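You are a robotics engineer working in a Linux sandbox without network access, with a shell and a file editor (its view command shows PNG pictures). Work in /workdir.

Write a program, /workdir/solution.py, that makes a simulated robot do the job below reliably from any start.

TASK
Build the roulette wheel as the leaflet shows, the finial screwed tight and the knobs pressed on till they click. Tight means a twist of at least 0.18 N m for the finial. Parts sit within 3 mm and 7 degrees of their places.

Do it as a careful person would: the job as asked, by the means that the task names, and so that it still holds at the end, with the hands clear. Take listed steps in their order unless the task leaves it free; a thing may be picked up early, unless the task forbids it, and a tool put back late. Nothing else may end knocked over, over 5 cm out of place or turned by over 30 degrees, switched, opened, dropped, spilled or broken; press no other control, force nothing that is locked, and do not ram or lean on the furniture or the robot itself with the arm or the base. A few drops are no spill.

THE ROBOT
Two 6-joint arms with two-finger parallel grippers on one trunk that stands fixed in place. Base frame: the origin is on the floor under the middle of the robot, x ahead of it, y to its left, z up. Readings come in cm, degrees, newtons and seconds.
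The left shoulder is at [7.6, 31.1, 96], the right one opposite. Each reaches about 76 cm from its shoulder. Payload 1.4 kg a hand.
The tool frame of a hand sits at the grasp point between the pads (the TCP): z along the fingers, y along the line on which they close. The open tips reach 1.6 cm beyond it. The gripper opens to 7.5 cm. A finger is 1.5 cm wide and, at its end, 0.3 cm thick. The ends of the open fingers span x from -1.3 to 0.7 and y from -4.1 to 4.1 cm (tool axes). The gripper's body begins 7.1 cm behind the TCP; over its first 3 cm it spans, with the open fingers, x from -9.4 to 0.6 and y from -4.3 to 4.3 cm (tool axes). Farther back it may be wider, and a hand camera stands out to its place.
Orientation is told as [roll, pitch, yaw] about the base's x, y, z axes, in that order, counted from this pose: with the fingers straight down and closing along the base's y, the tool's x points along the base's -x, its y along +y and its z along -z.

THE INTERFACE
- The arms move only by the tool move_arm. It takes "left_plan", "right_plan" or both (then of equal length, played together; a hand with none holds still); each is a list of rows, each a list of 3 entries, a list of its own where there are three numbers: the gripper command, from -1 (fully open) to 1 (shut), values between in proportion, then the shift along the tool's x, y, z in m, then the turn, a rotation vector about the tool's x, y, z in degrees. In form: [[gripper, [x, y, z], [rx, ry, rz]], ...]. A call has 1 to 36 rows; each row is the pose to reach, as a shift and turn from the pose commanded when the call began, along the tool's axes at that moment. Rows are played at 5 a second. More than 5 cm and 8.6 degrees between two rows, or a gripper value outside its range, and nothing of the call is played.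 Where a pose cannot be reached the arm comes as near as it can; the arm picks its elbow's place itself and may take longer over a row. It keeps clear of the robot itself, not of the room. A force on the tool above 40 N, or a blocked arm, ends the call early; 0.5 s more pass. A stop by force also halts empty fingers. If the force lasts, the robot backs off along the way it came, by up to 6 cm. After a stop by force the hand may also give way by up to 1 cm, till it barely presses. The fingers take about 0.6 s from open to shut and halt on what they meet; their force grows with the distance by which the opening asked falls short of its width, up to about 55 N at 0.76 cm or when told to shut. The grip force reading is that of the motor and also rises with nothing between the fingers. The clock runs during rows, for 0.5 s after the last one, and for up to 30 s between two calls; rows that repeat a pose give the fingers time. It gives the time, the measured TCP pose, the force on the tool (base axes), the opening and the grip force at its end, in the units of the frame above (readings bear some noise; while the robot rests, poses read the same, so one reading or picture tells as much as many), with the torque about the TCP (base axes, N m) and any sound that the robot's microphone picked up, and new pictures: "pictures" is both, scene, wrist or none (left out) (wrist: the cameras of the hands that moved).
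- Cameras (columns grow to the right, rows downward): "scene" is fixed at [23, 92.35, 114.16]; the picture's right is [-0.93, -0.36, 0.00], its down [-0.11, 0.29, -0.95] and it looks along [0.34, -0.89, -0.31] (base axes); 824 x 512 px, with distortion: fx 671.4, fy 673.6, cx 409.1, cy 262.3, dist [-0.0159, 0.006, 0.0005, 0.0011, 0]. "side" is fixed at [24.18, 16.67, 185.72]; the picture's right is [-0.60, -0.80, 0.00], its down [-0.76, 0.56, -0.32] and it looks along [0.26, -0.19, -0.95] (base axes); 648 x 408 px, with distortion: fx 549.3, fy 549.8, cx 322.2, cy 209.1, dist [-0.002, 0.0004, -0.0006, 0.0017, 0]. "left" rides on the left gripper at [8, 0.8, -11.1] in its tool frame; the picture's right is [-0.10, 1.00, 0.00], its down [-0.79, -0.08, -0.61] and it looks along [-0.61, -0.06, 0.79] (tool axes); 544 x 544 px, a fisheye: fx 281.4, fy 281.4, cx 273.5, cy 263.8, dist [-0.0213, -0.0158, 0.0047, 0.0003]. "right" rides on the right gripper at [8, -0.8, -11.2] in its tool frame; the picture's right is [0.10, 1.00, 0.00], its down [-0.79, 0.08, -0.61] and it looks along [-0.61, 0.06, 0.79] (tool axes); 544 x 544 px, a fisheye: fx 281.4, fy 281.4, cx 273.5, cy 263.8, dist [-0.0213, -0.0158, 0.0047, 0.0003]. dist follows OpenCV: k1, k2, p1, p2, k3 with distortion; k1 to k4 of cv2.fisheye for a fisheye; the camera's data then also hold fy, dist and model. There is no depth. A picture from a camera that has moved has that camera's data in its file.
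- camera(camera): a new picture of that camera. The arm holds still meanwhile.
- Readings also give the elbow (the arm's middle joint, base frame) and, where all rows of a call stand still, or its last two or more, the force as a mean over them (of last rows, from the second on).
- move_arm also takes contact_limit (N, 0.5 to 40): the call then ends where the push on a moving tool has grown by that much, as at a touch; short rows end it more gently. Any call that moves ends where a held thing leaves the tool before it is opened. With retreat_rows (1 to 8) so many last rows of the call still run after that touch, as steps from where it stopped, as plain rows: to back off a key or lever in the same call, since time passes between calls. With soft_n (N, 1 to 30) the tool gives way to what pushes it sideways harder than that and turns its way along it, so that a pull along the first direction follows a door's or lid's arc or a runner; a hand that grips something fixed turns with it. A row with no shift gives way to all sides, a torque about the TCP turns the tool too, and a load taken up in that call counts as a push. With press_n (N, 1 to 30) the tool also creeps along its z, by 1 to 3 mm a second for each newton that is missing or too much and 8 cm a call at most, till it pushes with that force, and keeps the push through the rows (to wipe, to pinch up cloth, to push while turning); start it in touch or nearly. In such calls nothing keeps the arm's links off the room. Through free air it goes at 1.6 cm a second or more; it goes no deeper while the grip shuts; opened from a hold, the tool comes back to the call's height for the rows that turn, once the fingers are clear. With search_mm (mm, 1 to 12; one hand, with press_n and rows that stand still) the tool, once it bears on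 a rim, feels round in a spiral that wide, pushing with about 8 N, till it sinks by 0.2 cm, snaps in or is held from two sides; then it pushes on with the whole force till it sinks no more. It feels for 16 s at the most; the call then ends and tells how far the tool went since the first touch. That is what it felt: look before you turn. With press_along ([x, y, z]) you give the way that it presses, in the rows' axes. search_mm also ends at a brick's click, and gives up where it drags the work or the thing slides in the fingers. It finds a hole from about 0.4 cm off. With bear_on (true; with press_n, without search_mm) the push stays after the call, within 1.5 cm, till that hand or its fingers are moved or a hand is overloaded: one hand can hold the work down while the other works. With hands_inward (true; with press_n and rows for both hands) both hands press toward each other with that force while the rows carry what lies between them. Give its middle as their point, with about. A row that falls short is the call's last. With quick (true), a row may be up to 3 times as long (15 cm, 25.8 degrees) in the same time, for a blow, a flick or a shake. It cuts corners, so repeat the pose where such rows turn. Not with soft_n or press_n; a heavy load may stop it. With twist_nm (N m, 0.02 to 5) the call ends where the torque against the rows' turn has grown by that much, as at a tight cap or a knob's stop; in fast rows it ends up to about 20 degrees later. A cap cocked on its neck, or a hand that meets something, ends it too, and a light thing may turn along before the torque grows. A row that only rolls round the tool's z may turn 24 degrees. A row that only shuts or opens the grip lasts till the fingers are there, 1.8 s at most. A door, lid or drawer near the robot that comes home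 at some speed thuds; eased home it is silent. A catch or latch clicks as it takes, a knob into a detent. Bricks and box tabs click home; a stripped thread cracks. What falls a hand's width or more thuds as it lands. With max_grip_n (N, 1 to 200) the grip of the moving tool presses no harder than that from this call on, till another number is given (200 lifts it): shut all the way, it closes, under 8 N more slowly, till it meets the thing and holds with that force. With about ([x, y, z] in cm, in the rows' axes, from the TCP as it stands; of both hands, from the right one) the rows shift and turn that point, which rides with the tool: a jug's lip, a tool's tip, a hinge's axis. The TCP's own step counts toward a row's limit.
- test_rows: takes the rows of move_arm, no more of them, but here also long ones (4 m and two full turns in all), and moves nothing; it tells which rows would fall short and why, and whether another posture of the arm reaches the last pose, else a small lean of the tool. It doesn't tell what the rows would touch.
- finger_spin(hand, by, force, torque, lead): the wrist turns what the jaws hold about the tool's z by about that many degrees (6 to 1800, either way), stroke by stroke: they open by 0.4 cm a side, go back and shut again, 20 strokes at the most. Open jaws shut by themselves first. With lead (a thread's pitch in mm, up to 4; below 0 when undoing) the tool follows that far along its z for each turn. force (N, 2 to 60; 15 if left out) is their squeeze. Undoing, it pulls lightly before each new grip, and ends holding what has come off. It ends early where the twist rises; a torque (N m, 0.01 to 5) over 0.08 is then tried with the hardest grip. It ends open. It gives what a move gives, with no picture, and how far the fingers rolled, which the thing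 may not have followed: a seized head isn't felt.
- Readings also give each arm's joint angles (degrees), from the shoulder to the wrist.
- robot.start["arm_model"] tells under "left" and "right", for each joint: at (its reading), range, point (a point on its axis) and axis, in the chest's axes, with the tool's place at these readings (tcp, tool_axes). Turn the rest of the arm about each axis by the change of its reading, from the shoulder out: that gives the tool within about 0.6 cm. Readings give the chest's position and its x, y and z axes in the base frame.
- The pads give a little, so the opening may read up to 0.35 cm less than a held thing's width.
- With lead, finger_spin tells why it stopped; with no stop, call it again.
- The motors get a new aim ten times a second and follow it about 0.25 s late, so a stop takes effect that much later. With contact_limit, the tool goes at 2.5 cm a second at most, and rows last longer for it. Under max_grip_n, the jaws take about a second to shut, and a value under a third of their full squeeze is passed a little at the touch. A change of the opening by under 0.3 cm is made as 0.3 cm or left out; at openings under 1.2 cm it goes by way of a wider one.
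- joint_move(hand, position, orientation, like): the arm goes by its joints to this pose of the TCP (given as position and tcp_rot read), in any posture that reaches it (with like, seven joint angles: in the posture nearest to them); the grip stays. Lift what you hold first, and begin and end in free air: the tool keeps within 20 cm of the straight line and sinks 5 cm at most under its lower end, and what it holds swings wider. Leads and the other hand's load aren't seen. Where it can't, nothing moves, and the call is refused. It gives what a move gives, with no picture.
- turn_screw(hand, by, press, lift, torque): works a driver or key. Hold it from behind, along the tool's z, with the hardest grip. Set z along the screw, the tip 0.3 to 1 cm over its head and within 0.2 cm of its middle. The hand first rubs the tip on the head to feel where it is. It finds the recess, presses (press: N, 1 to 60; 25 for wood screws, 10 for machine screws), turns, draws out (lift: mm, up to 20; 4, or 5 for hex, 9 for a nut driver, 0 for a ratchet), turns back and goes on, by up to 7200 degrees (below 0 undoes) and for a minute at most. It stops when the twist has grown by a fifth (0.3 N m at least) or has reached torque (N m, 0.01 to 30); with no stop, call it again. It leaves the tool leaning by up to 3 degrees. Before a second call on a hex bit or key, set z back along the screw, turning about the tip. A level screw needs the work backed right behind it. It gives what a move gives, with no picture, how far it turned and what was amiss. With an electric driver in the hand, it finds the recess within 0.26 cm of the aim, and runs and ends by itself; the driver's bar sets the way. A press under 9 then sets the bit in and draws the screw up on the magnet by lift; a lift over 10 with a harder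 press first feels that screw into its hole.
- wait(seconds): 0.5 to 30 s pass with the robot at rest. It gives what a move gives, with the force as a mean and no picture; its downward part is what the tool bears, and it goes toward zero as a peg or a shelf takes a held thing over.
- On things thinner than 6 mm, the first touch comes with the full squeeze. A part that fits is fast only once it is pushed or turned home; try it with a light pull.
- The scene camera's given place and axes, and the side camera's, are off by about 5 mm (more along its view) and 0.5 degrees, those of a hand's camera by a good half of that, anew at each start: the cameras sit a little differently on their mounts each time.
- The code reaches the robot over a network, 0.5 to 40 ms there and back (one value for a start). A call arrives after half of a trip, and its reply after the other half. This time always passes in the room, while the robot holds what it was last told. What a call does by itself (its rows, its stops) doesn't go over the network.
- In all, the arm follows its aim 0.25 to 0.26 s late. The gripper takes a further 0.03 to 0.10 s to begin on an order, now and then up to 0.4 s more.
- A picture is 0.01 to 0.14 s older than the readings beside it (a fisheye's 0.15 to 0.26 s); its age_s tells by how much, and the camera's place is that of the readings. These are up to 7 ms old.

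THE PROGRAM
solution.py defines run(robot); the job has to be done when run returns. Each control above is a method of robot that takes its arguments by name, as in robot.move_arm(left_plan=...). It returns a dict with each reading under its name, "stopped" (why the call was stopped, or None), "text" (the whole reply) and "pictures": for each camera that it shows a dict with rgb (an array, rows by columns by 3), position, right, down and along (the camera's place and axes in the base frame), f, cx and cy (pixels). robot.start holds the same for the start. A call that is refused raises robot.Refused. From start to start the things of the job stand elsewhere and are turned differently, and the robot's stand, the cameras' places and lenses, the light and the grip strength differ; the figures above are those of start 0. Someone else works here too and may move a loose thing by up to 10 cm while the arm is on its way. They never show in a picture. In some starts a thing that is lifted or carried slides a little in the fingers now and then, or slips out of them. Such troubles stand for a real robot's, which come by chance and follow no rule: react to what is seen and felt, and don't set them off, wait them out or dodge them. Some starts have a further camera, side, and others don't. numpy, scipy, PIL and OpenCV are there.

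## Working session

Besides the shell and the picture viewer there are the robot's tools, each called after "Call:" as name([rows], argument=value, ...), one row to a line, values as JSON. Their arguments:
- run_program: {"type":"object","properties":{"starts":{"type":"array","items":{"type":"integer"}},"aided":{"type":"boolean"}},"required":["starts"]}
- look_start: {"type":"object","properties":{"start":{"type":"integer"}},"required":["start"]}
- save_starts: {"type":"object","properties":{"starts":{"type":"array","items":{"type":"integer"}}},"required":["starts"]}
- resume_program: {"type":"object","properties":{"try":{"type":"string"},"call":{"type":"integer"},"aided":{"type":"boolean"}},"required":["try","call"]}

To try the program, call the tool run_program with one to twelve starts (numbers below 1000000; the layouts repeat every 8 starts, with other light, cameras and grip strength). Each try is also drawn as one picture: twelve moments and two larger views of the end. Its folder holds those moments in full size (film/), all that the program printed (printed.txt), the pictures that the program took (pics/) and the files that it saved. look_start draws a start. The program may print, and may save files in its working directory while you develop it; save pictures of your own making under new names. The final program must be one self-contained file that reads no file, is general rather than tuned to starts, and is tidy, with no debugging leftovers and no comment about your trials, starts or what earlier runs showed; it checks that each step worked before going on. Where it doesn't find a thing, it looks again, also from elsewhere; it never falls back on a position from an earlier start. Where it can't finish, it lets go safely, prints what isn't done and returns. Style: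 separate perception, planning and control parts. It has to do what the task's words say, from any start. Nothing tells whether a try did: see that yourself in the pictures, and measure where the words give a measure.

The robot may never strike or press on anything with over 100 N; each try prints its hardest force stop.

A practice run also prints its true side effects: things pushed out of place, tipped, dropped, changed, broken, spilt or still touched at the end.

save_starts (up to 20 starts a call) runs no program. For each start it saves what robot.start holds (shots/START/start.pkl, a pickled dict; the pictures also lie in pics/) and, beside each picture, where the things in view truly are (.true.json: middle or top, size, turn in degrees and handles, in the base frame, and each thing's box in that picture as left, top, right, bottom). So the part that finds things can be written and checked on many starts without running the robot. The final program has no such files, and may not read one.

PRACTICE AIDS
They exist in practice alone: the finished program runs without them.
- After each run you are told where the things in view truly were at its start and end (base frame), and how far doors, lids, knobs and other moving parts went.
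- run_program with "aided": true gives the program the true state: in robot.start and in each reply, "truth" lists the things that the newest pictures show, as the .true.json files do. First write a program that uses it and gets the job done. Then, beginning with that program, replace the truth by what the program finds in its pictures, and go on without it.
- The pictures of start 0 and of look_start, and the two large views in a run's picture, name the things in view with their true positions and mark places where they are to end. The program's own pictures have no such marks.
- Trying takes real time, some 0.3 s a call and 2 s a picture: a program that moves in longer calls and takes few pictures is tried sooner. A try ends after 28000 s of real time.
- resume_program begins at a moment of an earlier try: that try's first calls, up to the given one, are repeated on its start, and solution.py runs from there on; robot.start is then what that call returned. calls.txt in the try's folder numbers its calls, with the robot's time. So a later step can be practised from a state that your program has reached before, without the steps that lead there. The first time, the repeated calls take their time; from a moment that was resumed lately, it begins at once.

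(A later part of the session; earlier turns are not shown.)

```bash
cd /workdir; cat src/52_grasps.py src/60_arm.py
```

```text
# ---- how to hold a part, and by which arm ----------------------------------------------

LEANS = np.array([10, 5, 15, 0, 20, 25, -5, 30, -10, 35, -15, 40, -20, 45, -25, 50, -30, 53, -34, 55, -38]) * DEG
STEEP_LEANS = np.array([60, 65, 70, 74, 77, 80]) * DEG
FALLEN_LEANS = np.arange(-142, 143, 7.5) * DEG
FAIR_COST, KNOB_PUSH, RIGHTS_ITSELF = 6.0, 20.0, 20 * DEG
ALIKE = np.repeat([1.5, 14 * DEG], 3)


def grasp_pose(kind, place, yaw, lean):
    """The hand round a part that stands upright at a place."""
    along = 0.3 * np.clip(lean / (30 * DEG), -1, 1)
    axes = hand_axes(yaw, lean)
    height = kind.tip_height + (FINGER_FRONT - abs(along)) * abs(math.sin(lean))
    return frame(place[:3, 3] + height * UP - axes @ (along, 0, FINGER_TIP), axes)


def lean_cost(lean):
    return (abs(lean - 10 * DEG) / (20 * DEG)) ** 1.5


@dataclass(eq=False)
class Hold:
    """The pose of a hand in the axes of a part that it grips across some width."""
    pose: np.ndarray
    width: float

    @property
    def opening(self):
        return self.width + 1.4

    def turned(self, angle):
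        return Hold(upright((0, 0, 0), angle) @ self.pose, self.width)


@lru_cache(maxsize=None)
def usual_holds(kind):
    """Holds round an upright part; a rotor that is far off is taken from the side, high on its spindle."""
    poses = [grasp_pose(kind, np.eye(4), 0, lean) for lean in LEANS]
    poses += [grasp_pose(kind, frame(2.3 * UP), 0, lean) for lean in STEEP_LEANS if kind is A_ROTOR]
    return [Hold(pose, kind.width) for pose in poses]


@lru_cache(maxsize=None)
def fallen_holds(kind):
    """Holds round the waist of a part that lies on its side; a deflector may also be taken by its ends."""
    ways = [(0, kind.width)] + [(90 * DEG, np.ptp(DEFLECTOR.corners[:, 0]))] * (kind is A_DEFLECTOR)
    holds = []
    for (yaw, width), lean in itertools.product(ways, FALLEN_LEANS):
        depth = np.clip((kind.width / 2 - 0.12 - FINGER_FRONT * abs(math.cos(lean))) / abs(math.sin(lean)), 0.1, 0.5)
        axes = hand_axes(yaw, lean)
        holds.append(Hold(frame(kind.waist * UP + (depth - FINGER_TIP) * axes[:, 2], axes), width))
    return holds


@dataclass
class Grasp:
    """How an arm holds a part at one place."""
    arm: "Arm"
    thing: Thing
    hold: Hold
    cost: float = np.inf

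    @property
    def pose(self):
        return self.thing.pose @ self.hold.pose


class Reach:
    """One arm's best grasp with each hold, at a part that is to be taken or a place that is to get one."""

    def __init__(self, world, arm, thing, margin=0.5, gone=None):
        self.arm, self.thing, self.kind, self.known = arm, thing, thing.kind, {}
        self.space = Space(world, arm, thing, without=[thing, gone], margin=margin)
        self.present, self.failed_poses = thing in world.things, world.failed_poses
        self.seat = not self.present and thing.root is world.bowl

    def __getitem__(self, hold):
        if hold not in self.known:
            grasps = [Grasp(self.arm, self.thing, hold.turned(turn)) for turn in self.turns(hold)]
            for grasp in grasps:
                grasp.cost = self.posture_cost(grasp.pose)
            grasps = sorted((grasp for grasp in grasps if grasp.cost < np.inf), key=lambda grasp: grasp.cost)
            self.known[hold] = next(filter(self.is_clear, grasps), Grasp(self.arm, self.thing, hold))
        return self.known[hold]

    def turns(self, hold):
        """By how much a hold may be turned about the part's axis."""
        thing = self.thing
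        if self.kind is A_DEFLECTOR and (self.present or thing.on or thing.fallen):
            return 0, math.pi
        if thing.fallen:
            yaws = heading(thing.pose[2, :3]) + np.array([0, math.pi])
        elif self.kind is A_CROSS and self.present:
            yaws = np.arange(45, 360, 90) * DEG
        else:
            yaws = heading(localise(thing.pose, 2 * thing.point - self.arm.model.base)) + np.arange(-120, 121, 15) * DEG
        return yaws - hand_yaw(hold.pose)

    def best(self, count=1):
        """The cheapest grasps at an upright part."""
        grasps = []
        for hold in usual_holds(self.kind):
            if len(grasps) < count or lean_cost(hand_lean(hold.pose)) < grasps[count - 1].cost:
                grasps = sorted(grasps + [self[hold]], key=lambda grasp: grasp.cost)
        return [grasp for grasp in grasps[:count] if grasp.cost < np.inf]

    def posture_cost(self, pose):
        model, point = self.arm.model, self.thing.point
        flattest = -0.4 if self.kind is not A_ROTOR else -0.6 if self.seat else -0.05
        joints = self.space.joints(pose, 3 * DEG) if abs(pose[2, 1]) < 0.4 and pose[2, 2] < flattest else None
        if joints is None or hand_lean(pose) < -39 * DEG:
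            return np.inf
        play = np.minimum(joints - JOINT_LOW, JOINT_HIGH - joints) / np.array([10, 10, 35, 8, 15, 15]) / DEG
        cost = lean_cost(hand_lean(pose)) + 0.3 * joints[5] ** 2 + 2 * np.square(np.maximum(0, 1 - play)).sum()
        cost += (max(0, -joints[2] - 30 * DEG) / (20 * DEG)) ** 2
        cost += 3 * behind_plate(model.eye(raised(pose, 3)), point)
        cost += 1.5 * max(0, 1.8 - plate_gap(tool_pose(model.base, joints)))
        cost += 3 * sum(length(step_between(pose, failed) / ALIKE) < 1 for failed in self.failed_poses)
        if self.seat and self.kind is A_KNOB:
            strength = model.strength(pose, point)
            cost += max(0, 28 - strength) / 4 if strength > KNOB_PUSH else np.inf
            cost += max(0, 1 - reckoned_room(model, joints + model.strain(joints, -25 * UP, point)))
        return cost

    def is_clear(self, grasp):
        pose, opening = grasp.pose, grasp.hold.opening
        if self.space.room(pose, opening) < 0:
            return False
        above = raised(pose, self.kind.entry + 1) if self.seat else self.space.highest(pose, 2)
        _, aside, _ = localise(pose, above[:3, 3])
        return (above[2, 3] > pose[2, 3] + 1.3 and abs(aside) < 0.35 + 2 * abs(pose[2, 1])
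                and self.space.room(above, opening, reserve=2 * DEG) >= 0)


@dataclass
class Carry:
    take: Grasp = None
    put: Grasp = None
    cost: float = np.inf


def cheapest(options, default=Carry()):
    return min((option for option in options if option.cost < np.inf), key=lambda option: option.cost, default=default)


def direct_carry(source, target, holds):
    best = Carry()
    for hold in holds:
        least = 0 if source.thing.fallen else 2 * lean_cost(hand_lean(hold.pose))
        if least < best.cost and source[hold].cost < best.cost:
            best = cheapest([best, Carry(source[hold], target[hold], source[hold].cost + target[hold].cost)])
    return best


def bare_places(world, part, arms, near, count, room_wanted=5.0):
    """Places on the bare table where a part can stand for a while, well within the reach of some arms."""
    table, kind, radius = world.table, part.kind, part.kind.shape.corners[:, :2].max() + 1.5
    bare = table.top & (table.bare | table.under(BOWL, world.bowl.pose, 2) | table.under(kind.shape, part.pose, 3))
    free = cv2.distanceTransform(bare.astype(np.uint8), cv2.DIST_L2, 3) * table.PACE
    points = table.points[::8, ::8][free[::8, ::8] > radius]
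    room = np.min([thing.kind.shape.distance(localise(thing.pose, points + 0.5 * UP))
                   for thing in world.things if thing is not part], axis=0)
    room = np.minimum(room, points[:, 0] - 20) - radius
    points, room = points[room > 0.5], room[room > 0.5]
    costs = sum(np.square(np.linalg.norm(points - arm.model.base, axis=1) - 47) for arm in arms) / 40
    costs += np.linalg.norm(points - near, axis=1) / 20 + np.maximum(0, room_wanted - room)
    chosen = []
    for point in points[np.argsort(costs)]:
        if len(chosen) < count and all(length(point - other) > 5 for other in chosen):
            chosen.append(point)
    return [Thing(kind, upright(point)) for point in chosen]


def staged_carry(world, source, target):
    """The first leg of a carry by way of the table, where the part is gripped anew or changes hands."""
    takes, arms, best = source.best(4), (source.arm, target.arm), Carry()
    for place in bare_places(world, source.thing, arms, target.thing.point, 5):
        there, again = (Reach(world, arm, place, gone=source.thing) for arm in arms)
        first = cheapest(Carry(take, there[take.hold], take.cost + 0.3 * there[take.hold].cost) for take in takes)
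        onward = direct_carry(target, again, usual_holds(source.kind)).cost if first.take else np.inf
        best = cheapest([best, Carry(first.take, first.put, first.cost + onward + 2.5)])
    return best


def plan_carry(world, arms, kind, margin):
    """How to bring a loose, upright part of a kind to a seat, or at least nearer to one."""
    sources = [Reach(world, arm, part, margin) for arm in arms for part in world.loose(kind) if not part.fallen]
    targets = [Reach(world, arm, seat, margin) for arm in arms for seat in world.open_seats(kind)]
    sources, targets = ([reach for reach in group if reach.best()] for group in (sources, targets))
    each = [cheapest(direct_carry(source, target, usual_holds(kind)) for source in sources if source.arm is target.arm)
            for target in targets]
    fair = [item for item in each if item.cost < FAIR_COST]
    if fair:
        return max(fair, key=lambda item: item.put.cost) if kind is A_DEFLECTOR else cheapest(fair)
    if not sources or not targets or any(source.thing.on for source in sources):
        return cheapest(each)
    source, target = (min(group, key=lambda reach: reach.best()[0].cost) for group in (sources, targets))
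    return cheapest(each + [staged_carry(world, source, target)])


def plan_righting(world, arms, part):
    """How to stand a fallen part up, or else lay it down where that can be done."""
    kind, in_two = part.kind, []
    holds = usual_holds(kind) * (tilt_of(part.pose) < 40 * DEG) + fallen_holds(kind) * bool(kind.falls)
    sources = [Reach(world, arm, part, -0.05) for arm in arms]
    sources = [source for source in sources if any(source[hold].cost < np.inf for hold in holds)]

    def on_table(source, tilts, count):
        """Targets on the bare table, turned every way if they are tilted."""
        return [Reach(world, source.arm, Thing(kind, kind.resting(place.point, rot_z(yaw * DEG) @ axes)), gone=part)
                for place in bare_places(world, part, [source.arm], part.point, count, 9.0)
                for axes in tilts for yaw in range(0, 360, 30 if axes[2, 2] < 1 else 360)]

    def standing(source):
        """A deflector is stood in the tray, if it can be; a round part may be left to tip back onto its base."""
        holes = [Reach(world, source.arm, hole, 0.2) for hole in world.empty_holes() if kind is A_DEFLECTOR]
        tilts = [np.eye(3)] + [rot_x(RIGHTS_ITSELF)] * (kind in SMALL_KINDS)
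        return [hole for hole in holes if hole.best()] or on_table(source, tilts, 4)

    targets = {source: standing(source) for source in sources}
    at_once = cheapest(direct_carry(source, target, holds) for source in sources for target in targets[source])
    if at_once.cost < 2.5 * FAIR_COST:
        return at_once
    for source in sources:
        for lying in on_table(source, kind.falls[:1], 4):
            first = direct_carry(source, lying, holds)
            if first.take:
                second = cheapest(direct_carry(lying, target, fallen_holds(kind)) for target in targets[source])
                in_two.append(Carry(first.take, first.put, first.cost + 2 * second.cost))
    return cheapest(in_two, at_once)


def plan_put(world, arm, places):
    """Where an arm can put the part that it holds: the best of some places, or None."""
    hold = Hold(inverse(arm.grip.pose), arm.grip.width)
    return cheapest((Reach(world, arm, place, 0.2)[hold] for place in places), None)
# ======================================================================================
# Control
# ======================================================================================

SHAKE = np.array([0.6, 1.7, -1.5, 0.9, 0.6, 0.5]) * DEG
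SCATTER = np.array([0.25, 0.25, 0.6, 1 * DEG, 1 * DEG, 1 * DEG])
SHORTFALL = re.compile(r"out of reach.*?row (\d+).*?short by ([\d.]+) cm and ([\d.]+) degrees")


def reading_of(reply, side):
    turn = Rotation.from_euler("xyz", reply[side + "_tcp_rot"], degrees=True).as_matrix()
    return frame(reply[side + "_position"], turn @ HAND_DOWN)


def camera_of(picture):
    left, _, right = np.linalg.svd(np.array([picture["right"], picture["down"], picture["along"]], float).T)
    return frame(picture["position"], left @ right)


def quiver(aims, first, last):
    """Adds to rows of joint angles a to-and-fro whose strength runs from first to last."""
    strengths = np.linspace(first, last, len(aims))
    return [aim + SHAKE * strength * (-1) ** k for k, (aim, strength) in enumerate(zip(aims, strengths))]


def off_plate(reading):
    """An aim, moved ahead or up just so far that the robot does not hold the hand back from its plate."""
    moves = (shifted(reading, step * way) for step in np.arange(0, 3, 0.1) for way in (AHEAD, UP))
    return next((moved for moved in moves if plate_gap(moved) > 0.3), reading)


class Link:
    """The robot, its newest readings, and the sounds that it has picked up."""

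    def __init__(self, robot):
        self.robot, self.reply, self.sounds = robot, robot.start, ""

    def move(self, side, rows):
        try:
            self.reply = self.robot.move_arm(**{side + "_plan": rows})
        except self.robot.Refused as refusal:
            raise Trouble(f"the robot refused a move: {refusal}") from None
        self.sounds += f"{self.reply.get('heard') or ''}"
        return self.reply["stopped"] or ("out of reach" if "out of reach" in self.reply["text"] else None)

    def aim_after(self, side, poses):
        """The pose at which the robot is left aiming once it has played some poses, or has fallen short of one."""
        reading, short = reading_of(self.reply, side), SHORTFALL.search(self.reply["text"])
        if self.reply["stopped"] or not short:
            return reading if self.reply["stopped"] else poses[-1]
        pose, shortfalls = poses[int(short[1]) - 1], (float(short[2]), float(short[3]) * DEG)
        back = step_between(pose, reading).reshape(2, 3)
        return nudged(pose, (unit(back) * np.minimum(np.linalg.norm(back, axis=1), shortfalls)[:, None]).ravel())

    def picture(self, side):
        return self.robot.camera(camera=side)["pictures"][side]


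class Arm:
    """Moves one hand to true poses. Friction in the joints is shaken out by a fading quiver."""

    def __init__(self, link, side):
        self.link, self.side, self.other = link, side, None
        self.aim = reading_of(link.reply, side)
        base = np.array(link.reply["chest position"], float) + (6, 30 if side == "left" else -30, 0)
        picture = link.reply["pictures"][side]
        self.model = ArmModel(base, inverse(self.aim) @ camera_of(picture), picture)
        self.opening, self.grip, self.parked = OPEN, None, False
        self.lag = np.zeros(6)

    @property
    def joints(self):
        return joints_for(self.model.base, reading_of(self.link.reply, self.side), stretch=True)

    @property
    def aimed_joints(self):
        return joints_for(self.model.base, self.aim, stretch=True)

    @property
    def hand(self):
        return self.model.hand(self.joints)

    @property
    def gap(self):
        return self.link.reply[self.side + "_finger_gap"]

    @property
    def twist(self):
        """The torque that resists a clockwise turn about the vertical."""
        return self.link.reply[self.side + "_ft_torque"][2]

    def aim_for(self, pose, force=0 * UP, point=None):
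        """The joint angles to aim at for the hand to be at a pose, bearing its load and pushing on a point."""
        joints = self.model.joints(nudged(pose, self.lag))
        joints = self.model.joints(pose) if joints is None else joints
        if joints is None:
            raise Trouble("a place is out of reach")
        push = self.model.strain(joints, force, pose[:3, 3] if point is None else point) if force.any() else 0
        return joints + self.burden(joints) + push

    def burden(self, joints):
        """The give of the joints under what the hand holds."""
        if not self.grip:
            return 0
        return self.model.strain(joints, self.grip.kind.weight * UP, (self.model.hand(joints) @ self.grip.pose)[:3, 3])

    def play(self, aims):
        """Plays rows of joint angles."""
        poses, self.parked = [self.aim], False
        for joints in aims:
            poses += line_between(poses[-1], off_plate(tool_pose(self.model.base, joints)), 4.9, 8.4 * DEG)
        for first in range(1, len(poses), 36):
            batch = poses[first:first + 36]
            steps = [inverse(self.aim) @ pose for pose in batch]
            stop = self.link.move(self.side, [[1 - 2 * self.opening / OPEN, (step[:3, 3] / 100).tolist(),
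                                               (rotation_vector(step[:3, :3]) / DEG).tolist()] for step in steps])
            self.aim = self.link.aim_after(self.side, batch)
            if self.link.reply["stopped"]:
                self.other.aim = reading_of(self.link.reply, self.other.side)
            if self.grip and (self.gap < 0.25 or "left the tool" in (stop or "")):
                part, self.grip = Thing(self.grip.kind, self.hand @ self.grip.pose), None
                raise Missing(part, "slipped out of the fingers")
            if stop:
                raise Trouble(f"the {self.side} arm was stopped: {stop}")

    def follow(self, path, speed):
        """Runs along a dense path at so many cm a row, starting and ending gently."""
        self.play(self.paced(path, speed) + [self.aim_for(path[-1])])

    def paced(self, path, speed):
        aims = np.array([self.aimed_joints] + [self.aim_for(pose) for pose in path])
        steps = [step_between(a, b) for a, b in zip([self.hand] + path, path)]
        rows = np.cumsum([0] + [max(length(step[:3]) / speed, length(step[3:]) / (7.5 * DEG), 1e-6) for step in steps])
        count = math.ceil(rows[-1]) + 1
        paces = np.minimum(1, 0.5 * np.minimum(np.arange(1, count + 1), np.arange(count, 0, -1)))
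        times = np.cumsum(paces) / paces.sum() * rows[-1]
        return list(np.array([np.interp(times, rows, column) for column in aims.T]).T)

    def settle(self, pose, level=0.15, height=0.15):
        """Brings the hand, in free air, to a nearby pose within some limits, and learns how it trails its aim."""
        for _ in range(6):
            self.play(self.paced(line_between(self.hand, pose), 1.5) + quiver([self.aim_for(pose)] * 10, 1.0, 0.0))
            miss = step_between(self.hand, pose)
            note("settle", self.side, self.grip and self.grip.kind.name, self.joints[2] / DEG, miss[:3], self.lag[:3], quiet=True)
            self.lag = np.clip(self.lag + miss - 0.7 * np.clip(miss, -SCATTER, SCATTER), -3 * SCATTER, 3 * SCATTER)
            if length(miss[:2]) < level and abs(miss[2]) < height:
                break

    def feel(self, path, push, point):
        """Goes along a path with a quiver, pushing down on a point with a force that grows to push."""
        forces = np.minimum(np.arange(1, len(path) + 1) / 4, 1) * push
        aims = [self.aim_for(pose, -force * UP, point) for pose, force in zip(path, forces)]
        self.play(quiver(aims, 0.8, 0.6) + quiver(aims[-1:] * 5, 0.5, 0.0))

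    def press(self, pose, force, point):
        """Stays at a pose while pushing on a point with a force."""
        aim = self.aim_for(pose, force, point)
        self.play(list(np.linspace(self.aimed_joints, aim, 4))[1:] + quiver([aim] * 4, 0.4, 0.0))

    def relax(self):
        """Stops pushing on anything."""
        self.play(list(np.linspace(self.aimed_joints, self.joints + self.burden(self.joints), 4))[1:])

        self.opening = opening
        self.play([self.aimed_joints] * 2)

    def shoot(self):
        load = (self.grip.kind.shape, self.grip.pose) if self.grip else None
        return Shot(self.model, self.link.picture(self.side), self.joints, self.gap, load)
```

```bash
cd /workdir; cat src/70_cell.py src/80_fitter.py
```

```text
class Cell:
    """The two arms, how they get about, and how they look round."""

    def __init__(self, robot):
        self.link, self.world = Link(robot), World()
        self.arms = [Arm(self.link, side) for side in SIDES]
        self.arms[0].other, self.arms[1].other = self.arms[::-1]
        self.surveys = 0

    def travel(self, arm, pose, floor=0.0):
        space, arm.lag = Space(self.world, arm, floor=floor, margin=0.3), 0.3 * arm.lag
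        path = space.route(arm.hand, pose, max(arm.gap, arm.opening), arm.grip)
        arm.follow(path, 3.0 if arm.grip else 4.5)

    def go(self, arm, pose, opening=None, floor=0.0, within=0.6):
        """Brings a hand to a pose, with the other arm out of the way, and opens it there as wanted."""
        self.park(arm.other, floor)
        self.travel(arm, pose, floor)
        arm.opening = arm.opening if opening is None else opening
        arm.settle(pose, within, within)

    def park(self, arm, floor=0.0):
        if not arm.parked:
            lean = np.clip(hand_lean(arm.hand) if arm.grip else 0, 5 * DEG, 40 * DEG)
            self.travel(arm, parking_pose(arm.model.base, lean), floor)
            arm.parked = True

    def rise(self, arm, height):
        arm.settle(Space(self.world, arm).highest(arm.hand, height), 0.6, 0.6)

    def get_clear(self, arm):
        """Stops a hand pushing and raises it off the work; if that cannot be, it steps to where there is most room."""
        try:
            arm.relax()
            if not arm.grip and arm.opening == 0 and arm.gap > 0.3:
                arm.set_grip(arm.gap + 1.5)
            if arm.hand[2, 3] < self.world.height + 17:
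                self.rise(arm, 4)
        except Missing:
            raise
        except Trouble:
            arm.play([arm.aim_for(Space(self.world, arm).roomiest(arm.hand, arm.gap, arm.grip))])

    def shots_from(self, arm, poses, floor=0.0, openings=(OPEN, 5.5, 3.5)):
        """Takes a picture at each of some poses that the hand can get to."""
        for pose, opening in zip(poses, itertools.cycle(openings)):
            try:
                self.go(arm, pose, opening, floor, within=np.inf)
            except Trouble:
                note("no shot", sys.exc_info()[1])
                continue
            yield arm.shoot()

    def overview(self):
        self.surveys += 1
        return [shot for arm in self.arms if not arm.grip
                for shot in self.shots_from(arm, survey_poses(arm.model.base, self.surveys - 1))]

    def survey(self):
        """Looks over the table with both hands and learns the arms' errors from the bowl."""
        for arm in sorted(self.arms, key=lambda arm: abs(arm.hand[1, 3])):
            self.park(arm)
        shots, sightings = [], []
        while not sightings:
            if self.surveys == 3:
                raise Trouble("the bowl is nowhere to be seen")
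            shots = self.overview()
            for arm in self.arms:
                arm.model.sight_fingers([shot for shot in shots if shot.model is arm.model])
            sightings = list(filter(None, map(sight_bowl, shots)))
        self.learn(shots, sightings)
        for arm in self.arms:
            poses = calibration_poses(Space(self.world, arm, floor=11), self.world.bowl.pose, 6)
            for shot in self.shots_from(arm, poses, floor=11):
                shots.append(shot)
                sightings += filter(None, [sight_bowl(shot, self.world.bowl.pose)])
        if self.learn(shots, sightings) > 1:
            self.world.take_stock(self.overview())

    def learn(self, shots, sightings):
        """Sets up the arms' models and the world anew; gives the number of places where the bowl has stood."""
        result, world = calibrate_allowing_a_move(sightings), self.world
        for model, errors in result.errors.items():
            model.errors = errors
        world.bowl = Thing(A_BOWL, result.bowls[-1])
        world.height, world.things = world.bowl.point[2], [world.bowl]
        note("learn", len(sightings), result.cost, np.round(result.misfits, 1), world.bowl.point, yaw_of(world.bowl.pose) / DEG, len(result.bowls))
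        for arm in self.arms:
            arm.model.cloth = cloth_round([shot.view() for shot in shots if shot.model is arm.model], world.bowl.pose)
        world.take_stock(shots)
        return len(result.bowls)

    def find_bowl(self, shots):
        """Takes the bowl's pose from the first of some shots that shows it well; gives False if none does."""
        bowl = self.world.bowl
        for shot in shots:
            sighting = sight_bowl(shot, bowl.pose, self.world.filled(A_DEFLECTOR))
            if sighting and length(sighting.bowl[:3, 3] - shot.view().eye) < 48:
                note("bowl", step_between(bowl.pose, sighting.bowl) / np.repeat([1, DEG], 3))
                bowl.place = upright((*sighting.bowl[:2, 3], self.world.height), yaw_of(sighting.bowl))
                return True
        return False

    def seek_bowl(self):
        """Looks for the bowl from above its last place, with a free hand, and then from farther off."""
        for arm in sorted(self.arms, key=lambda arm: length(self.world.bowl.point - arm.model.base)):
            if not arm.grip:
                poses = calibration_poses(Space(self.world, arm, floor=13), self.world.bowl.pose, 3)
                if self.find_bowl(self.shots_from(arm, poses + survey_poses(arm.model.base, 0), floor=13)):
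                    return
        raise Trouble("the bowl is nowhere to be seen")
class Fitter:
    """Takes parts and puts them down or into their seats, checking each step."""

    RUBS = ((0.1, 0.3, 1.0), (0.3, 0.5, 1.0), (0.5, 0.7, 1.0), (0.7, 0.2, 2.0), (0.3, 0.9, 3.0))
    PROBES = ((0.07, 0), (0.22, 0), (-0.1, 0), (0.07, 0.17), (0.07, -0.17))

    def __init__(self, cell):
        self.cell, self.world = cell, cell.world

    def look(self, arm, *trackers, yaws=(0.0,)):
        """Takes a picture, and finds in it what the hand holds and the tracked things."""
        shot = arm.shoot()
        if arm.grip:
            if not arm.grip.update(shot.view(past_load=False)):
                raise Trouble(f"the {arm.grip.kind.name} sits askew in the fingers")
            shot.load = (arm.grip.kind.shape, arm.grip.pose)
        view = shot.view()
        for tracker in trackers:
            if not tracker.update(view, yaws):
                raise Missing(tracker.thing)
            tracker.thing.found_at(tracker.pose)
        return view

    def approach(self, grasp):
        """Brings the open hand round a loose part, looking as it comes down."""
        arm, part = grasp.arm, grasp.thing
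        space = Space(self.world, arm, part, without=[part], margin=0)
        tracker = Tracker(self.world, part, spread(0.7, 0.3, (3 if part.fallen else 0.4) * DEG, 4 * DEG))
        if behind_plate(arm.model.eye(raised(grasp.pose, 3)), part.point):
            for pose in close_poses(Space(self.world, arm), part, 2):
                self.cell.go(arm, pose, OPEN)
                self.look(arm, tracker)
        self.cell.go(arm, space.highest(grasp.pose, 5), grasp.hold.opening)
        if part.on:
            view = self.look(arm, Tracker(self.world, part.on, tracker.doubt))
            tracker = Tracker(self.world, part, spread(0.2, 0.15, 0.6 * DEG, 3 * DEG))
            if not tracker.update(view):
                raise Missing(part)
            part.found_at(tracker.pose)
        else:
            self.look(arm, tracker)
        if not tracker.sightings:
            raise Missing(part)
        arm.settle(space.highest(grasp.pose, min(part.kind.height - part.kind.tip_height, 2) + 0.5), 0.25, 0.4)
        self.look(arm, tracker)
        arm.settle(grasp.pose)
        self.look(arm, tracker)

    def take(self, grasp):
        """Closes the hand on a loose part and lifts it; a grip that is not as it should be is taken anew."""
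        arm, part, kind, hold = grasp.arm, grasp.thing, grasp.thing.kind, grasp.hold
        for allowed in (0.3, 0.4, 0.6):
            self.approach(grasp)
            arm.set_grip(0)
            note("closed", kind.name, arm.gap, step_between(grasp.pose, arm.hand)[:3])
            if abs(arm.gap - kind.gap + kind.width - hold.width) < 0.3 and abs(arm.hand[2, 3] - grasp.pose[2, 3]) < allowed:
                break
            arm.set_grip(hold.opening)
        else:
            self.cell.rise(arm, 3)
            raise Missing(part)
        held = inverse(arm.hand) @ part.pose
        held[1, 3] = 0
        self.world.things.remove(part)
        arm.grip = Grip(kind, hold.width, held, held, part)
        self.cell.rise(arm, 2)
        self.look(arm)

    def let_go(self, arm, thing):
        """Opens the hand, leaving a thing behind, and draws back a little."""
        opening, arm.grip = arm.grip.width + 1.4, None
        self.world.things.append(thing)
        arm.relax()
        arm.set_grip(opening)
        self.cell.rise(arm, min(thing.kind.height - thing.kind.tip_height, 2) + 1)

    @staticmethod
    def hand_for(grasp, place):
        """The hand's pose that has its part, as it truly sits in the fingers, at a place."""
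        hold = inverse(grasp.arm.grip.pose)
        turn = wrapped(hand_yaw(grasp.hold.pose) - hand_yaw(hold))
        if grasp.thing.kind is A_DEFLECTOR and grasp.thing.on:
            turn = round(turn / math.pi) * math.pi
        return place @ upright((0, 0, 0), turn) @ hold

    def put(self, grasp):
        if grasp.thing.on is None:
            self.set_down(grasp)
        else:
            self.seat(grasp)

    def set_down(self, grasp):
        """Puts the held part on the table."""
        arm, place = grasp.arm, grasp.thing
        self.cell.go(arm, raised(self.hand_for(grasp, place.pose), 2))
        arm.grip.update(arm.shoot().view(past_load=False))
        pose = self.hand_for(grasp, place.pose)
        arm.settle(raised(pose, 0.9), 0.2, 0.3)
        arm.feel(line_between(raised(pose, 0.9), raised(pose, -0.6), 0.17), 0, place.point)
        left_at = arm.hand @ arm.grip.pose
        note("set down", place.kind.name, step_between(place.pose, left_at)[:3], tilt_of(left_at) / DEG)
        if tilt_of(place.pose) < 1.5 * RIGHTS_ITSELF:
            left_at = upright(left_at[:3, 3] - (place.point[2] - self.world.height) * UP, yaw_of(left_at))
        self.let_go(arm, Thing(place.kind, left_at))

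    def seat(self, grasp):
        """Lowers the held part into its seat, lets go, and sees that it sits there."""
        arm, seat, kind = grasp.arm, grasp.thing, grasp.thing.kind
        spins = np.array([0, -8, 8, -16, 16] if kind is A_KNOB else [0]) * DEG
        tracker = Tracker(self.world, seat.on, spread(0.5, 0.3, 0.4 * DEG, (4 if kind is A_KNOB else 2) * DEG))

        def hand():
            mouth = tracker.pose @ raised(seat.place, kind.entry)
            return self.hand_for(grasp, upright(mouth[:3, 3] - kind.entry * UP, yaw_of(mouth)))

        self.cell.go(arm, Space(self.world, arm).highest(hand(), kind.entry + (3.3 if kind is A_DEFLECTOR else 2.2)))
        self.look(arm, tracker, yaws=spins)
        for ahead, aside in self.PROBES if kind is A_KNOB else [(0, 0)] * (3 if kind is A_DEFLECTOR else 1):
            arm.settle(raised(hand(), kind.entry + 0.7), 0.15, 0.3)
            self.look(arm, tracker, yaws=spins)
            pose = self.enter(arm, shifted(hand(), rot_z(hand_yaw(hand())) @ (ahead, aside, 0)), kind)
            if pose is not None:
                break
            tracker.doubt = tracker.doubt + spread(0.05, 0.05, 0.2 * DEG, (4 if kind is A_KNOB else 1) * DEG)
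        else:
            raise Trouble(f"the {kind.name} does not go into its seat")
        if kind is A_KNOB:
            self.click_on(arm, pose, seat)
        elif kind is A_FINIAL:
            self.start_thread(arm, pose, seat)
        yaw = yaw_of(arm.hand @ arm.grip.pose) - yaw_of(seat.on.pose)
        part = Thing(kind, seat.place if kind is A_DEFLECTOR else upright(seat.place[:3, 3], yaw), seat.on)
        self.let_go(arm, part)
        if kind is not A_KNOB:
            self.confirm(arm, part, tracker)

    def enter(self, arm, pose, kind):
        """Feels the held part down to a pose; where it stands on a rim or jams, it is rubbed round till it sinks.

        Gives the pose at which it went in, or None.
        """
        point, rubs = (pose @ arm.grip.pose)[:3, 3], list(self.RUBS[:{A_KNOB: 1, A_DEFLECTOR: 3}.get(kind)])
        arm.settle(raised(pose, kind.entry + 0.45), 0.1, 0.3)
        arm.feel(line_between(raised(pose, kind.entry + 0.45), raised(pose, kind.entry - 0.5), 0.12), 0, point)
        before = np.inf
        while (height := arm.hand[2, 3] - pose[2, 3]) > min(0.27, 0.45 * kind.entry):
            note("enter", kind.name, height, arm.hand[:2, 3] - pose[:2, 3], len(rubs))
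            if height < kind.entry - 0.6:
                pose = shifted(pose, (arm.hand[:3, 3] - pose[:3, 3]) * (1, 1, 0))
            if height < min(before - 0.25, kind.entry - 0.3):
                arm.feel(line_between(raised(pose, height), raised(pose, max(height - 1.5, -0.1)), 0.17), 1.0, point)
            elif rubs:
                first, last, push = rubs.pop(0)
                arm.feel(spiral(raised(pose, height - 0.2), first, last), push, point)
            elif height < min(0.5, 0.42 * kind.entry):
                break
            else:
                return None
            before = height
        note("entered", kind.name, height, arm.hand[:2, 3] - pose[:2, 3], len(rubs))
        return shifted(pose, (arm.hand[:3, 3] - pose[:3, 3]) * (1, 1, 0))

    def click_on(self, arm, pose, seat):
        """Presses the held knob on till it clicks, going with the rotor as that tips."""
        link, rotor = self.cell.link, seat.on.on
        strength, link.sounds = arm.model.strength(pose, seat.point), ""
        for force, share in zip((3, 6, 9, 13, 16, 19, 22, 25), (0, 0.45, 1, 1, 1, 1, 1, 1)):
            if "snap" not in link.sounds and force < strength + 3:
                tipped = rotor_tipped(rotor, seat.point, share * ROTOR_PLAY)
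                arm.press(tipped @ pose, -min(force, strength) * tipped[:3, 2], carry(tipped, seat.point))
                note("press", force, strength, step_between(pose, arm.hand) / np.repeat([1, DEG], 3), link.sounds)
        arm.press(tipped @ pose, -3 * UP, seat.point)
        arm.press(pose, 0 * UP, seat.point)
        if "snap" not in link.sounds:
            raise Trouble("a knob does not click on")

    def start_thread(self, arm, pose, seat):
        """Gives the finial its first part of a turn before it is let go."""
        space = Space(self.world, arm, seat)
        poses = [swung(raised(pose, -0.35), seat.point, -turn * DEG) for turn in range(6, 121, 6)]
        poses = list(itertools.takewhile(lambda pose: space.room(raised(pose, 0.35), 3.8, reserve=4 * DEG) > 0, poses))
        arm.play([arm.aim_for(pose) for pose in poses + poses[-1:] * 2])

    def confirm(self, arm, part, tracker):
        """Sees that a part that has been let go sits in its seat; if that is in doubt, it has to be sought."""
        view = arm.shoot().view()
        tracker.doubt = tracker.doubt + spread(0.1, 0.1, 0.3 * DEG, 0.5 * DEG)
        tracker.update(view)
        expected = tracker.pose @ part.place
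        match = locate(view, part.kind.shape, expected, spread(0.1, 0.3, 3 * DEG, 3 * DEG), self.world.blockers(part))
        step = step_between(expected, match.pose)
        note("confirm", part.kind.name, match.score, match.share, step / np.repeat([1, DEG], 3))
        if match.score < 0.65 or length(step[:3]) > 0.5 or length(step[3:5]) > 7 * DEG:
            self.world.things.remove(part)
            raise Missing(Thing(part.kind, part.pose), "does not seem to sit in its seat")
```

```bash
cd /workdir; cat src/85_turner.py src/90_job.py
```

```text
class Turner:
    """Turns the finial, the rotor by it, and the bowl by its rim."""

    def __init__(self, cell, fitter):
        self.cell, self.world, self.fitter = cell, cell.world, fitter
        self.idle_twist, self.tries = 0.0, 0

    def surround(self, arm, finial, yaw, lean, tipped=np.eye(4)):
        """Brings the open hand round the finial; gives a function from the hand's yaw to its pose there."""
        tracker = Tracker(self.world, finial, spread(0.4, 0.3, 0.8 * DEG, 1 * DEG), tipped @ finial.pose)

        def hand(yaw):
            return frame(tracker.pose[:3, 3], tipped[:3, :3]) @ grasp_pose(A_FINIAL, np.eye(4), yaw, lean)

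        space = Space(self.world, arm)
        self.cell.travel(arm, space.highest(hand(yaw), 4.5))
        arm.opening = A_FINIAL.opening + 0.4
        for rise in (4, 1.6, 0):
            arm.settle(space.highest(hand(yaw), rise), 0.12 + 0.1 * rise, 0.15 + 0.1 * rise)
            if not tracker.update(arm.shoot().view()):
                raise Missing(finial)
        return hand, tracker

    @staticmethod
    def grip_finial(arm):
        arm.set_grip(0)
        if abs(arm.gap - A_FINIAL.gap) > 0.3:
            raise Trouble("the fingers have missed the finial")

    def run_down(self, finial):
        """Screws the finial down stroke by stroke, until it must be seated and the rotor turns with it."""
        stroke = plan_stroke(self.world, self.cell.arms, finial, 130 * DEG)
        arm, ends, twists = stroke.arm, [], []
        note("stroke", arm.side, stroke.lean / DEG, stroke.first / DEG, stroke.last / DEG)
        self.cell.park(arm.other)
        hand, tracker = self.surround(arm, finial, stroke.last, stroke.lean)
        for yaw in (stroke.last, stroke.first):
            arm.follow([hand(between) for between in np.linspace(hand_yaw(arm.hand), yaw, 30)], 2)
            arm.settle(hand(yaw))
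            tracker.doubt = tracker.doubt + spread(0.12, 0.04, 0.3 * DEG, 0.1 * DEG)
            tracker.update(arm.shoot().view())
            ends.append(np.r_[yaw, tracker.pose[:3, 3]])
        finial.found_at(tracker.pose)
        steps = np.linspace(ends[1], ends[0], 2 + int(stroke.span / (7.5 * DEG)))
        start = finial.place[2, 3]

        def aims(rows, push=0.0):
            height = finial.place[2, 3] - start - push
            return [arm.aim_for(grasp_pose(A_FINIAL, frame(row[1:] + height * UP), row[0], stroke.lean)) for row in rows]

        turns = (start - FINIAL_TIGHT) / THREAD_PITCH + 1.3
        for _ in range(math.ceil(turns * 2 * math.pi / stroke.span)):
            self.grip_finial(arm)
            arm.play(aims([*steps, steps[-1]], push=0.3))
            twists.append(arm.twist)
            note("stroke", arm.twist, arm.gap, step_between(hand(stroke.last), arm.hand) / np.repeat([1, DEG], 3))
            lowest = max(FINIAL_TIGHT, finial.place[2, 3] - THREAD_PITCH * stroke.span / (2 * math.pi))
            finial.place = raised(finial.place, lowest - finial.place[2, 3])
            arm.play(aims(steps[-1:]))
            arm.set_grip(A_FINIAL.opening)
            arm.play(aims([*steps[::-1], steps[0]]))
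        self.idle_twist = max(0.0, float(np.median(twists)))
        self.cell.rise(arm, 4)

    def tighten(self, finial):
        """Tightens the finial while the other hand holds the rotor down on the bowl."""
        stroke = plan_stroke(self.world, self.cell.arms, finial, 100 * DEG)
        brakes, self.tries = plan_brakes(self.world, stroke, finial), self.tries + 1
        if not brakes:
            raise Trouble("the other hand cannot hold the rotor")
        brake = brakes[3 * (self.tries - 1) % len(brakes)]
        worker, helper, rotor = stroke.arm, stroke.arm.other, finial.on
        self.cell.go(helper, raised(brake.pose, 3), 0)
        seen = Tracker(self.world, rotor, spread(0.6, 0.3, 0.4 * DEG, 1 * DEG))
        if not seen.update(helper.shoot().view()):
            raise Missing(rotor)
        shift = seen.pose[:3, 3] - rotor.point
        pose, point, tipped = shifted(brake.pose, shift), brake.point + shift, rotor_tipped(rotor, brake.point)
        helper.settle(raised(pose, 0.7), 0.2, 0.3)
        forces = np.linspace(0, brake.strength, 5)
        for force in forces[1:]:
            helper.press(raised(pose, -0.4), -force * UP, point)
        note("braking", forces[-1], step_between(pose, helper.hand) / np.repeat([1, DEG], 3))
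        try:
            self.world.finial_tight = self.twist_home(finial, brake.stroke, tipped)
            self.cell.rise(worker, 4)
            self.cell.park(worker)
        finally:
            for force in forces[2::-1]:
                helper.press(pose, -force * UP, point)
        self.cell.rise(helper, 3)
        if not self.world.finial_tight:
            raise Trouble("the finial does not come tight")

    def twist_home(self, finial, stroke, tipped):
        """Turns in small steps until the twist is well above what is asked; gives False if it never is."""
        arm, yaws = stroke.arm, np.arange(stroke.first, stroke.last - 0.01, -5 * DEG)
        hand, _ = self.surround(arm, finial, stroke.first, stroke.lean, tipped)
        for earlier_strokes in range(5):
            arm.settle(hand(stroke.first))
            self.grip_finial(arm)
            twists = [0.0]
            for yaw in yaws[1:]:
                arm.play([arm.aim_for(hand(yaw))] * 3)
                twists.append(arm.twist - self.idle_twist)
                if ample := np.mean(twists[-3:]) > 0.29 or twists[-1] > 0.42:
                    break
            note("twists", self.idle_twist, np.array(twists))
            arm.relax()
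            arm.set_grip(A_FINIAL.opening + 0.4)
            if ample or (earlier_strokes and np.median(twists[-7:]) > 0.21):
                return True
            arm.follow([hand(back) for back in yaws[::-1]], 2)
        return False

    def spin(self, finial, angle):
        """Spins the rotor clockwise by its tight finial."""
        stroke = plan_stroke(self.world, self.cell.arms, finial, angle)
        arm, cross = stroke.arm, self.world.fitted(A_CROSS)[0]
        note("spin", arm.side, angle / DEG, stroke.span / DEG, stroke.lean / DEG)
        self.cell.park(arm.other)
        hand, _ = self.surround(arm, finial, stroke.first, stroke.lean)
        self.grip_finial(arm)
        arm.follow([hand(yaw) for yaw in np.linspace(stroke.first, stroke.last, 30)], 2)
        arm.set_grip(A_FINIAL.opening)
        cross.place = swung(cross.place, cross.place[:3, 3], -stroke.span)
        self.cell.rise(arm, 4)

    def find_cross(self):
        """Sees how the cross, with the knobs that it has so far, is turned."""
        cross, shape = self.world.fitted(A_CROSS)[0], cross_with_knobs(self.world.filled(A_KNOB))
        arm = min(self.cell.arms, key=lambda arm: length(cross.point - arm.model.base))
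        doubt, blockers = spread(0.4, 0.3, 0.5 * DEG, 30 * DEG), as_blockers(self.world.fitted(A_FINIAL), 0.05)
        for pose in close_poses(Space(self.world, arm), cross, 4):
            self.cell.go(arm, pose, OPEN)
            view = arm.shoot().view()
            matches = [locate(view, shape, swung(cross.pose, cross.point, quarter * DEG), doubt, blockers,
                              np.arange(-45, 45, 5) * DEG) for quarter in (0, 90, 180, 270)]
            match = max(matches, key=lambda match: match.score + 0.04 * (match is matches[0]))
            note("cross", np.array([m.score for m in matches]), step_between(cross.pose, match.pose) / np.repeat([1, DEG], 3))
            if match.score > 0.72:
                cross.found_at(match.pose)
                return
        raise Missing(self.world.bowl)

    def shift_bowl(self, shift):
        """Takes the bowl by its rim and slides it."""
        arm, bowl = shift.arm, self.world.bowl
        note("shift", arm.side, shift.bearing / DEG, shift.way, step_between(bowl.pose, shift.goal) / np.repeat([1, DEG], 3))
        tracker = Tracker(self.world, bowl, spread(0.5, 0.3, 0.4 * DEG, 2 * DEG))
        self.cell.go(arm, raised(rim_pose(bowl.pose, shift.bearing, shift.way), 3), RIM_OPENING)
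        self.fitter.look(arm, tracker)
        pose = rim_pose(bowl.pose, shift.bearing, shift.way)
        hold = inverse(bowl.pose) @ pose
        arm.settle(pose, 0.25, 0.25)
        arm.set_grip(0)
        if not 1.5 < arm.gap < 2.5:
            raise Trouble("the fingers have missed the bowl's rim")
        goal = shifted(shift.goal, (bowl.point[2] - shift.goal[2, 3]) * UP)
        arm.follow([place @ hold for place in line_between(bowl.pose, goal, 0.5, 2 * DEG)], 0.8)
        arm.relax()
        arm.set_grip(RIM_OPENING)
        moved = arm.hand @ inverse(hold)
        bowl.place = upright((*moved[:2, 3], self.world.height), yaw_of(moved))
        self.cell.rise(arm, 4)
        self.cell.seek_bowl()
class Job:
    """Builds the wheel in the leaflet's order, and picks up the thread again after a setback."""

    MOST_SETBACKS, MOST_SHIFTS = 20, 10

    def __init__(self, robot):
        self.cell = Cell(robot)
        self.world, self.arms = self.cell.world, self.cell.arms
        self.fitter = Fitter(self.cell)
        self.turner, self.seeker = Turner(self.cell, self.fitter), Seeker(self.cell)
        self.setbacks = self.shifts = 0
        self.cross_seen = False

    def build(self):
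        if self.world.bowl is None:
            self.cell.survey()
        trouble = None
        while self.world.still_to_fit() or not self.world.finial_tight:
            mark(self)
            try:
                if trouble:
                    trouble, cause = None, trouble
                    self.recover(cause)
                self.advance()
            except Trouble as new:
                note("TROUBLE", new, where())
                trouble, self.setbacks = new, self.setbacks + 1
                if self.setbacks > self.MOST_SETBACKS:
                    raise

    def advance(self):
        """Does the next piece of work."""
        kind = (self.world.still_to_fit() + [A_KNOB])[0]
        holder = next((arm for arm in self.arms if arm.grip), None)
        if holder:
            self.finish_carry(holder)
        elif kind is not A_DEFLECTOR and not middle_is_handy(self.world, self.arms) and self.draw_bowl_in():
            pass
        elif kind is A_KNOB and not self.world.finial_tight:
            self.screw()
        elif kind is not A_KNOB or self.present_pin():
            self.fetch(kind)

    def fetch(self, kind):
        """Takes a loose part toward its seat, unless the bowl has to be moved or the part stood up first."""
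        loose = self.world.loose(kind)
        if not loose:
            return self.seeker.search_table(kind)
        plan = plan_carry(self.world, self.arms, kind, 0.5)
        if kind is A_DEFLECTOR and plan.cost > FAIR_COST and any(part.on for part in loose) and self.turn_slots_near():
            return
        if not plan.take:
            plan = cheapest(plan_righting(self.world, self.arms, part) for part in loose if part.fallen)
        if not plan.take:
            plan = plan_carry(self.world, self.arms, kind, -0.05)
        if not plan.take:
            return self.make_room(loose[0])
        note("PLAN", kind.name, plan.take.arm.side, "%.1f" % plan.cost, "lean %.0f yaws %.0f %.0f" % (hand_lean(plan.take.pose) / DEG, hand_yaw(plan.take.pose) / DEG, hand_yaw(plan.put.pose) / DEG), plan.take.thing.point[:2], plan.put.thing.point)
        self.attempt(self.fitter.take, plan.take)
        self.attempt(self.fitter.put, plan.put)

    def attempt(self, action, grasp):
        """Takes or puts a part; a pose of the hand at which that fails is shunned from then on."""
        try:
            action(grasp)
        except Trouble:
            self.world.failed_poses.append(grasp.pose)
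            raise

    def finish_carry(self, arm):
        """Brings a part that is already in a hand to a seat, or else back to where it can be gripped anew."""
        grip, tries = arm.grip, arm.grip.setbacks
        grip.setbacks += 1
        seats = self.world.open_seats(grip.kind) if tries < 2 and not grip.home.fallen else []
        places = bare_places(self.world, grip.home, [arm], arm.hand[:3, 3], 12)
        for choice in (seats, [grip.home] if grip.home.on and tries < 3 else [], places[tries % 3::3], [grip.home]):
            grasp = plan_put(self.world, arm, choice)
            if grasp:
                return self.attempt(self.fitter.put, grasp)
        raise Trouble(f"there is no place to put the {grip.kind.name}")

    def shift_bowl(self, awkwardness, turns):
        shift = plan_shift(self.world, self.arms, awkwardness, turns) if self.shifts < self.MOST_SHIFTS else None
        if shift:
            self.shifts += 1
            self.turner.shift_bowl(shift)
        return shift is not None

    def turn_slots_near(self):
        part = self.world.loose(A_DEFLECTOR)[0]
        arm = min(self.arms, key=lambda arm: length(part.root.point - arm.model.base))
        return self.shift_bowl(slots_awkwardness(arm, self.world.open_seats(A_DEFLECTOR)), np.arange(-60, 61, 15) * DEG)

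    def worker(self):
        """The arm that is nearer to the bowl and to the knobs."""
        points = [knob.point for knob in self.world.loose(A_KNOB)] + [self.world.bowl.point] * 4
        return min(self.arms, key=lambda arm: length(np.mean(points, axis=0) - arm.model.base))

    def draw_bowl_in(self):
        return self.shift_bowl(middle_awkwardness(self.worker()), np.array([0, -15, 15]) * DEG)

    def make_room(self, part):
        """Slides the bowl away from a part that cannot be taken as it lies close beside it."""
        beside = 15 < apart(part.pose, self.world.bowl.pose) < 24
        if not (beside and self.shift_bowl(crowding(part, self.worker()), np.array([0, -15, 15]) * DEG)):
            raise Missing(part, "is where no arm can take it from")

    def screw(self):
        finial, self.cross_seen = self.world.fitted(A_FINIAL)[0], False
        if finial.place[2, 3] > FINIAL_TIGHT + 0.01:
            self.turner.run_down(finial)
        elif self.turner.tries < 2 or not self.draw_bowl_in():
            self.turner.tighten(finial)

    def present_pin(self):
        """Gives True once the cross has been seen with an empty pin where a hand can press hard enough."""
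        if not self.cross_seen:
            self.turner.find_cross()
            self.cross_seen = True
        angle = plan_spin(self.world, self.arms)
        if angle:
            self.cross_seen = False
            self.turner.spin(self.world.fitted(A_FINIAL)[0], angle)
        return not angle

    def back_off(self):
        """Takes both hands off the work; a part that is held stays held."""
        for arm in sorted(self.arms, key=lambda arm: -arm.hand[2, 3]):
            if not arm.parked:
                self.cell.get_clear(arm)

    def recover(self, trouble):
        """Brings what is known up to date after a setback."""
        self.back_off()
        self.cross_seen = False
        if not isinstance(trouble, Missing):
            return
        thing = trouble.thing
        if thing.root is self.world.bowl:
            self.cell.seek_bowl()
        elif thing.kind is A_TRAY:
            self.seeker.take_stock()
        else:
            self.world.things = [other for other in self.world.things if other is not thing]
            self.seeker.find(thing.kind, thing.point)

    def stand_down(self):
        """Puts down what is held and takes the hands clear."""
        for arm in self.arms:
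            for _ in range(2):
                try:
                    if arm.grip:
                        arm.grip.setbacks = 2
                        self.finish_carry(arm)
                    self.cell.park(arm)
                except Trouble:
                    with suppress(Trouble):
                        self.back_off()

    def left_undone(self):
        undone = [kind.name for kind in self.world.still_to_fit()]
        return undone + ["tightening the finial"] * (not self.world.finial_tight)


def run(robot):
    job = Job(robot)
    try:
        job.build()
    except Trouble as trouble:
        print(f"Stopped, as {trouble}. Not done: {', '.join(job.left_undone())}.")
    else:
        print("The wheel is built.")
    job.stand_down()
```

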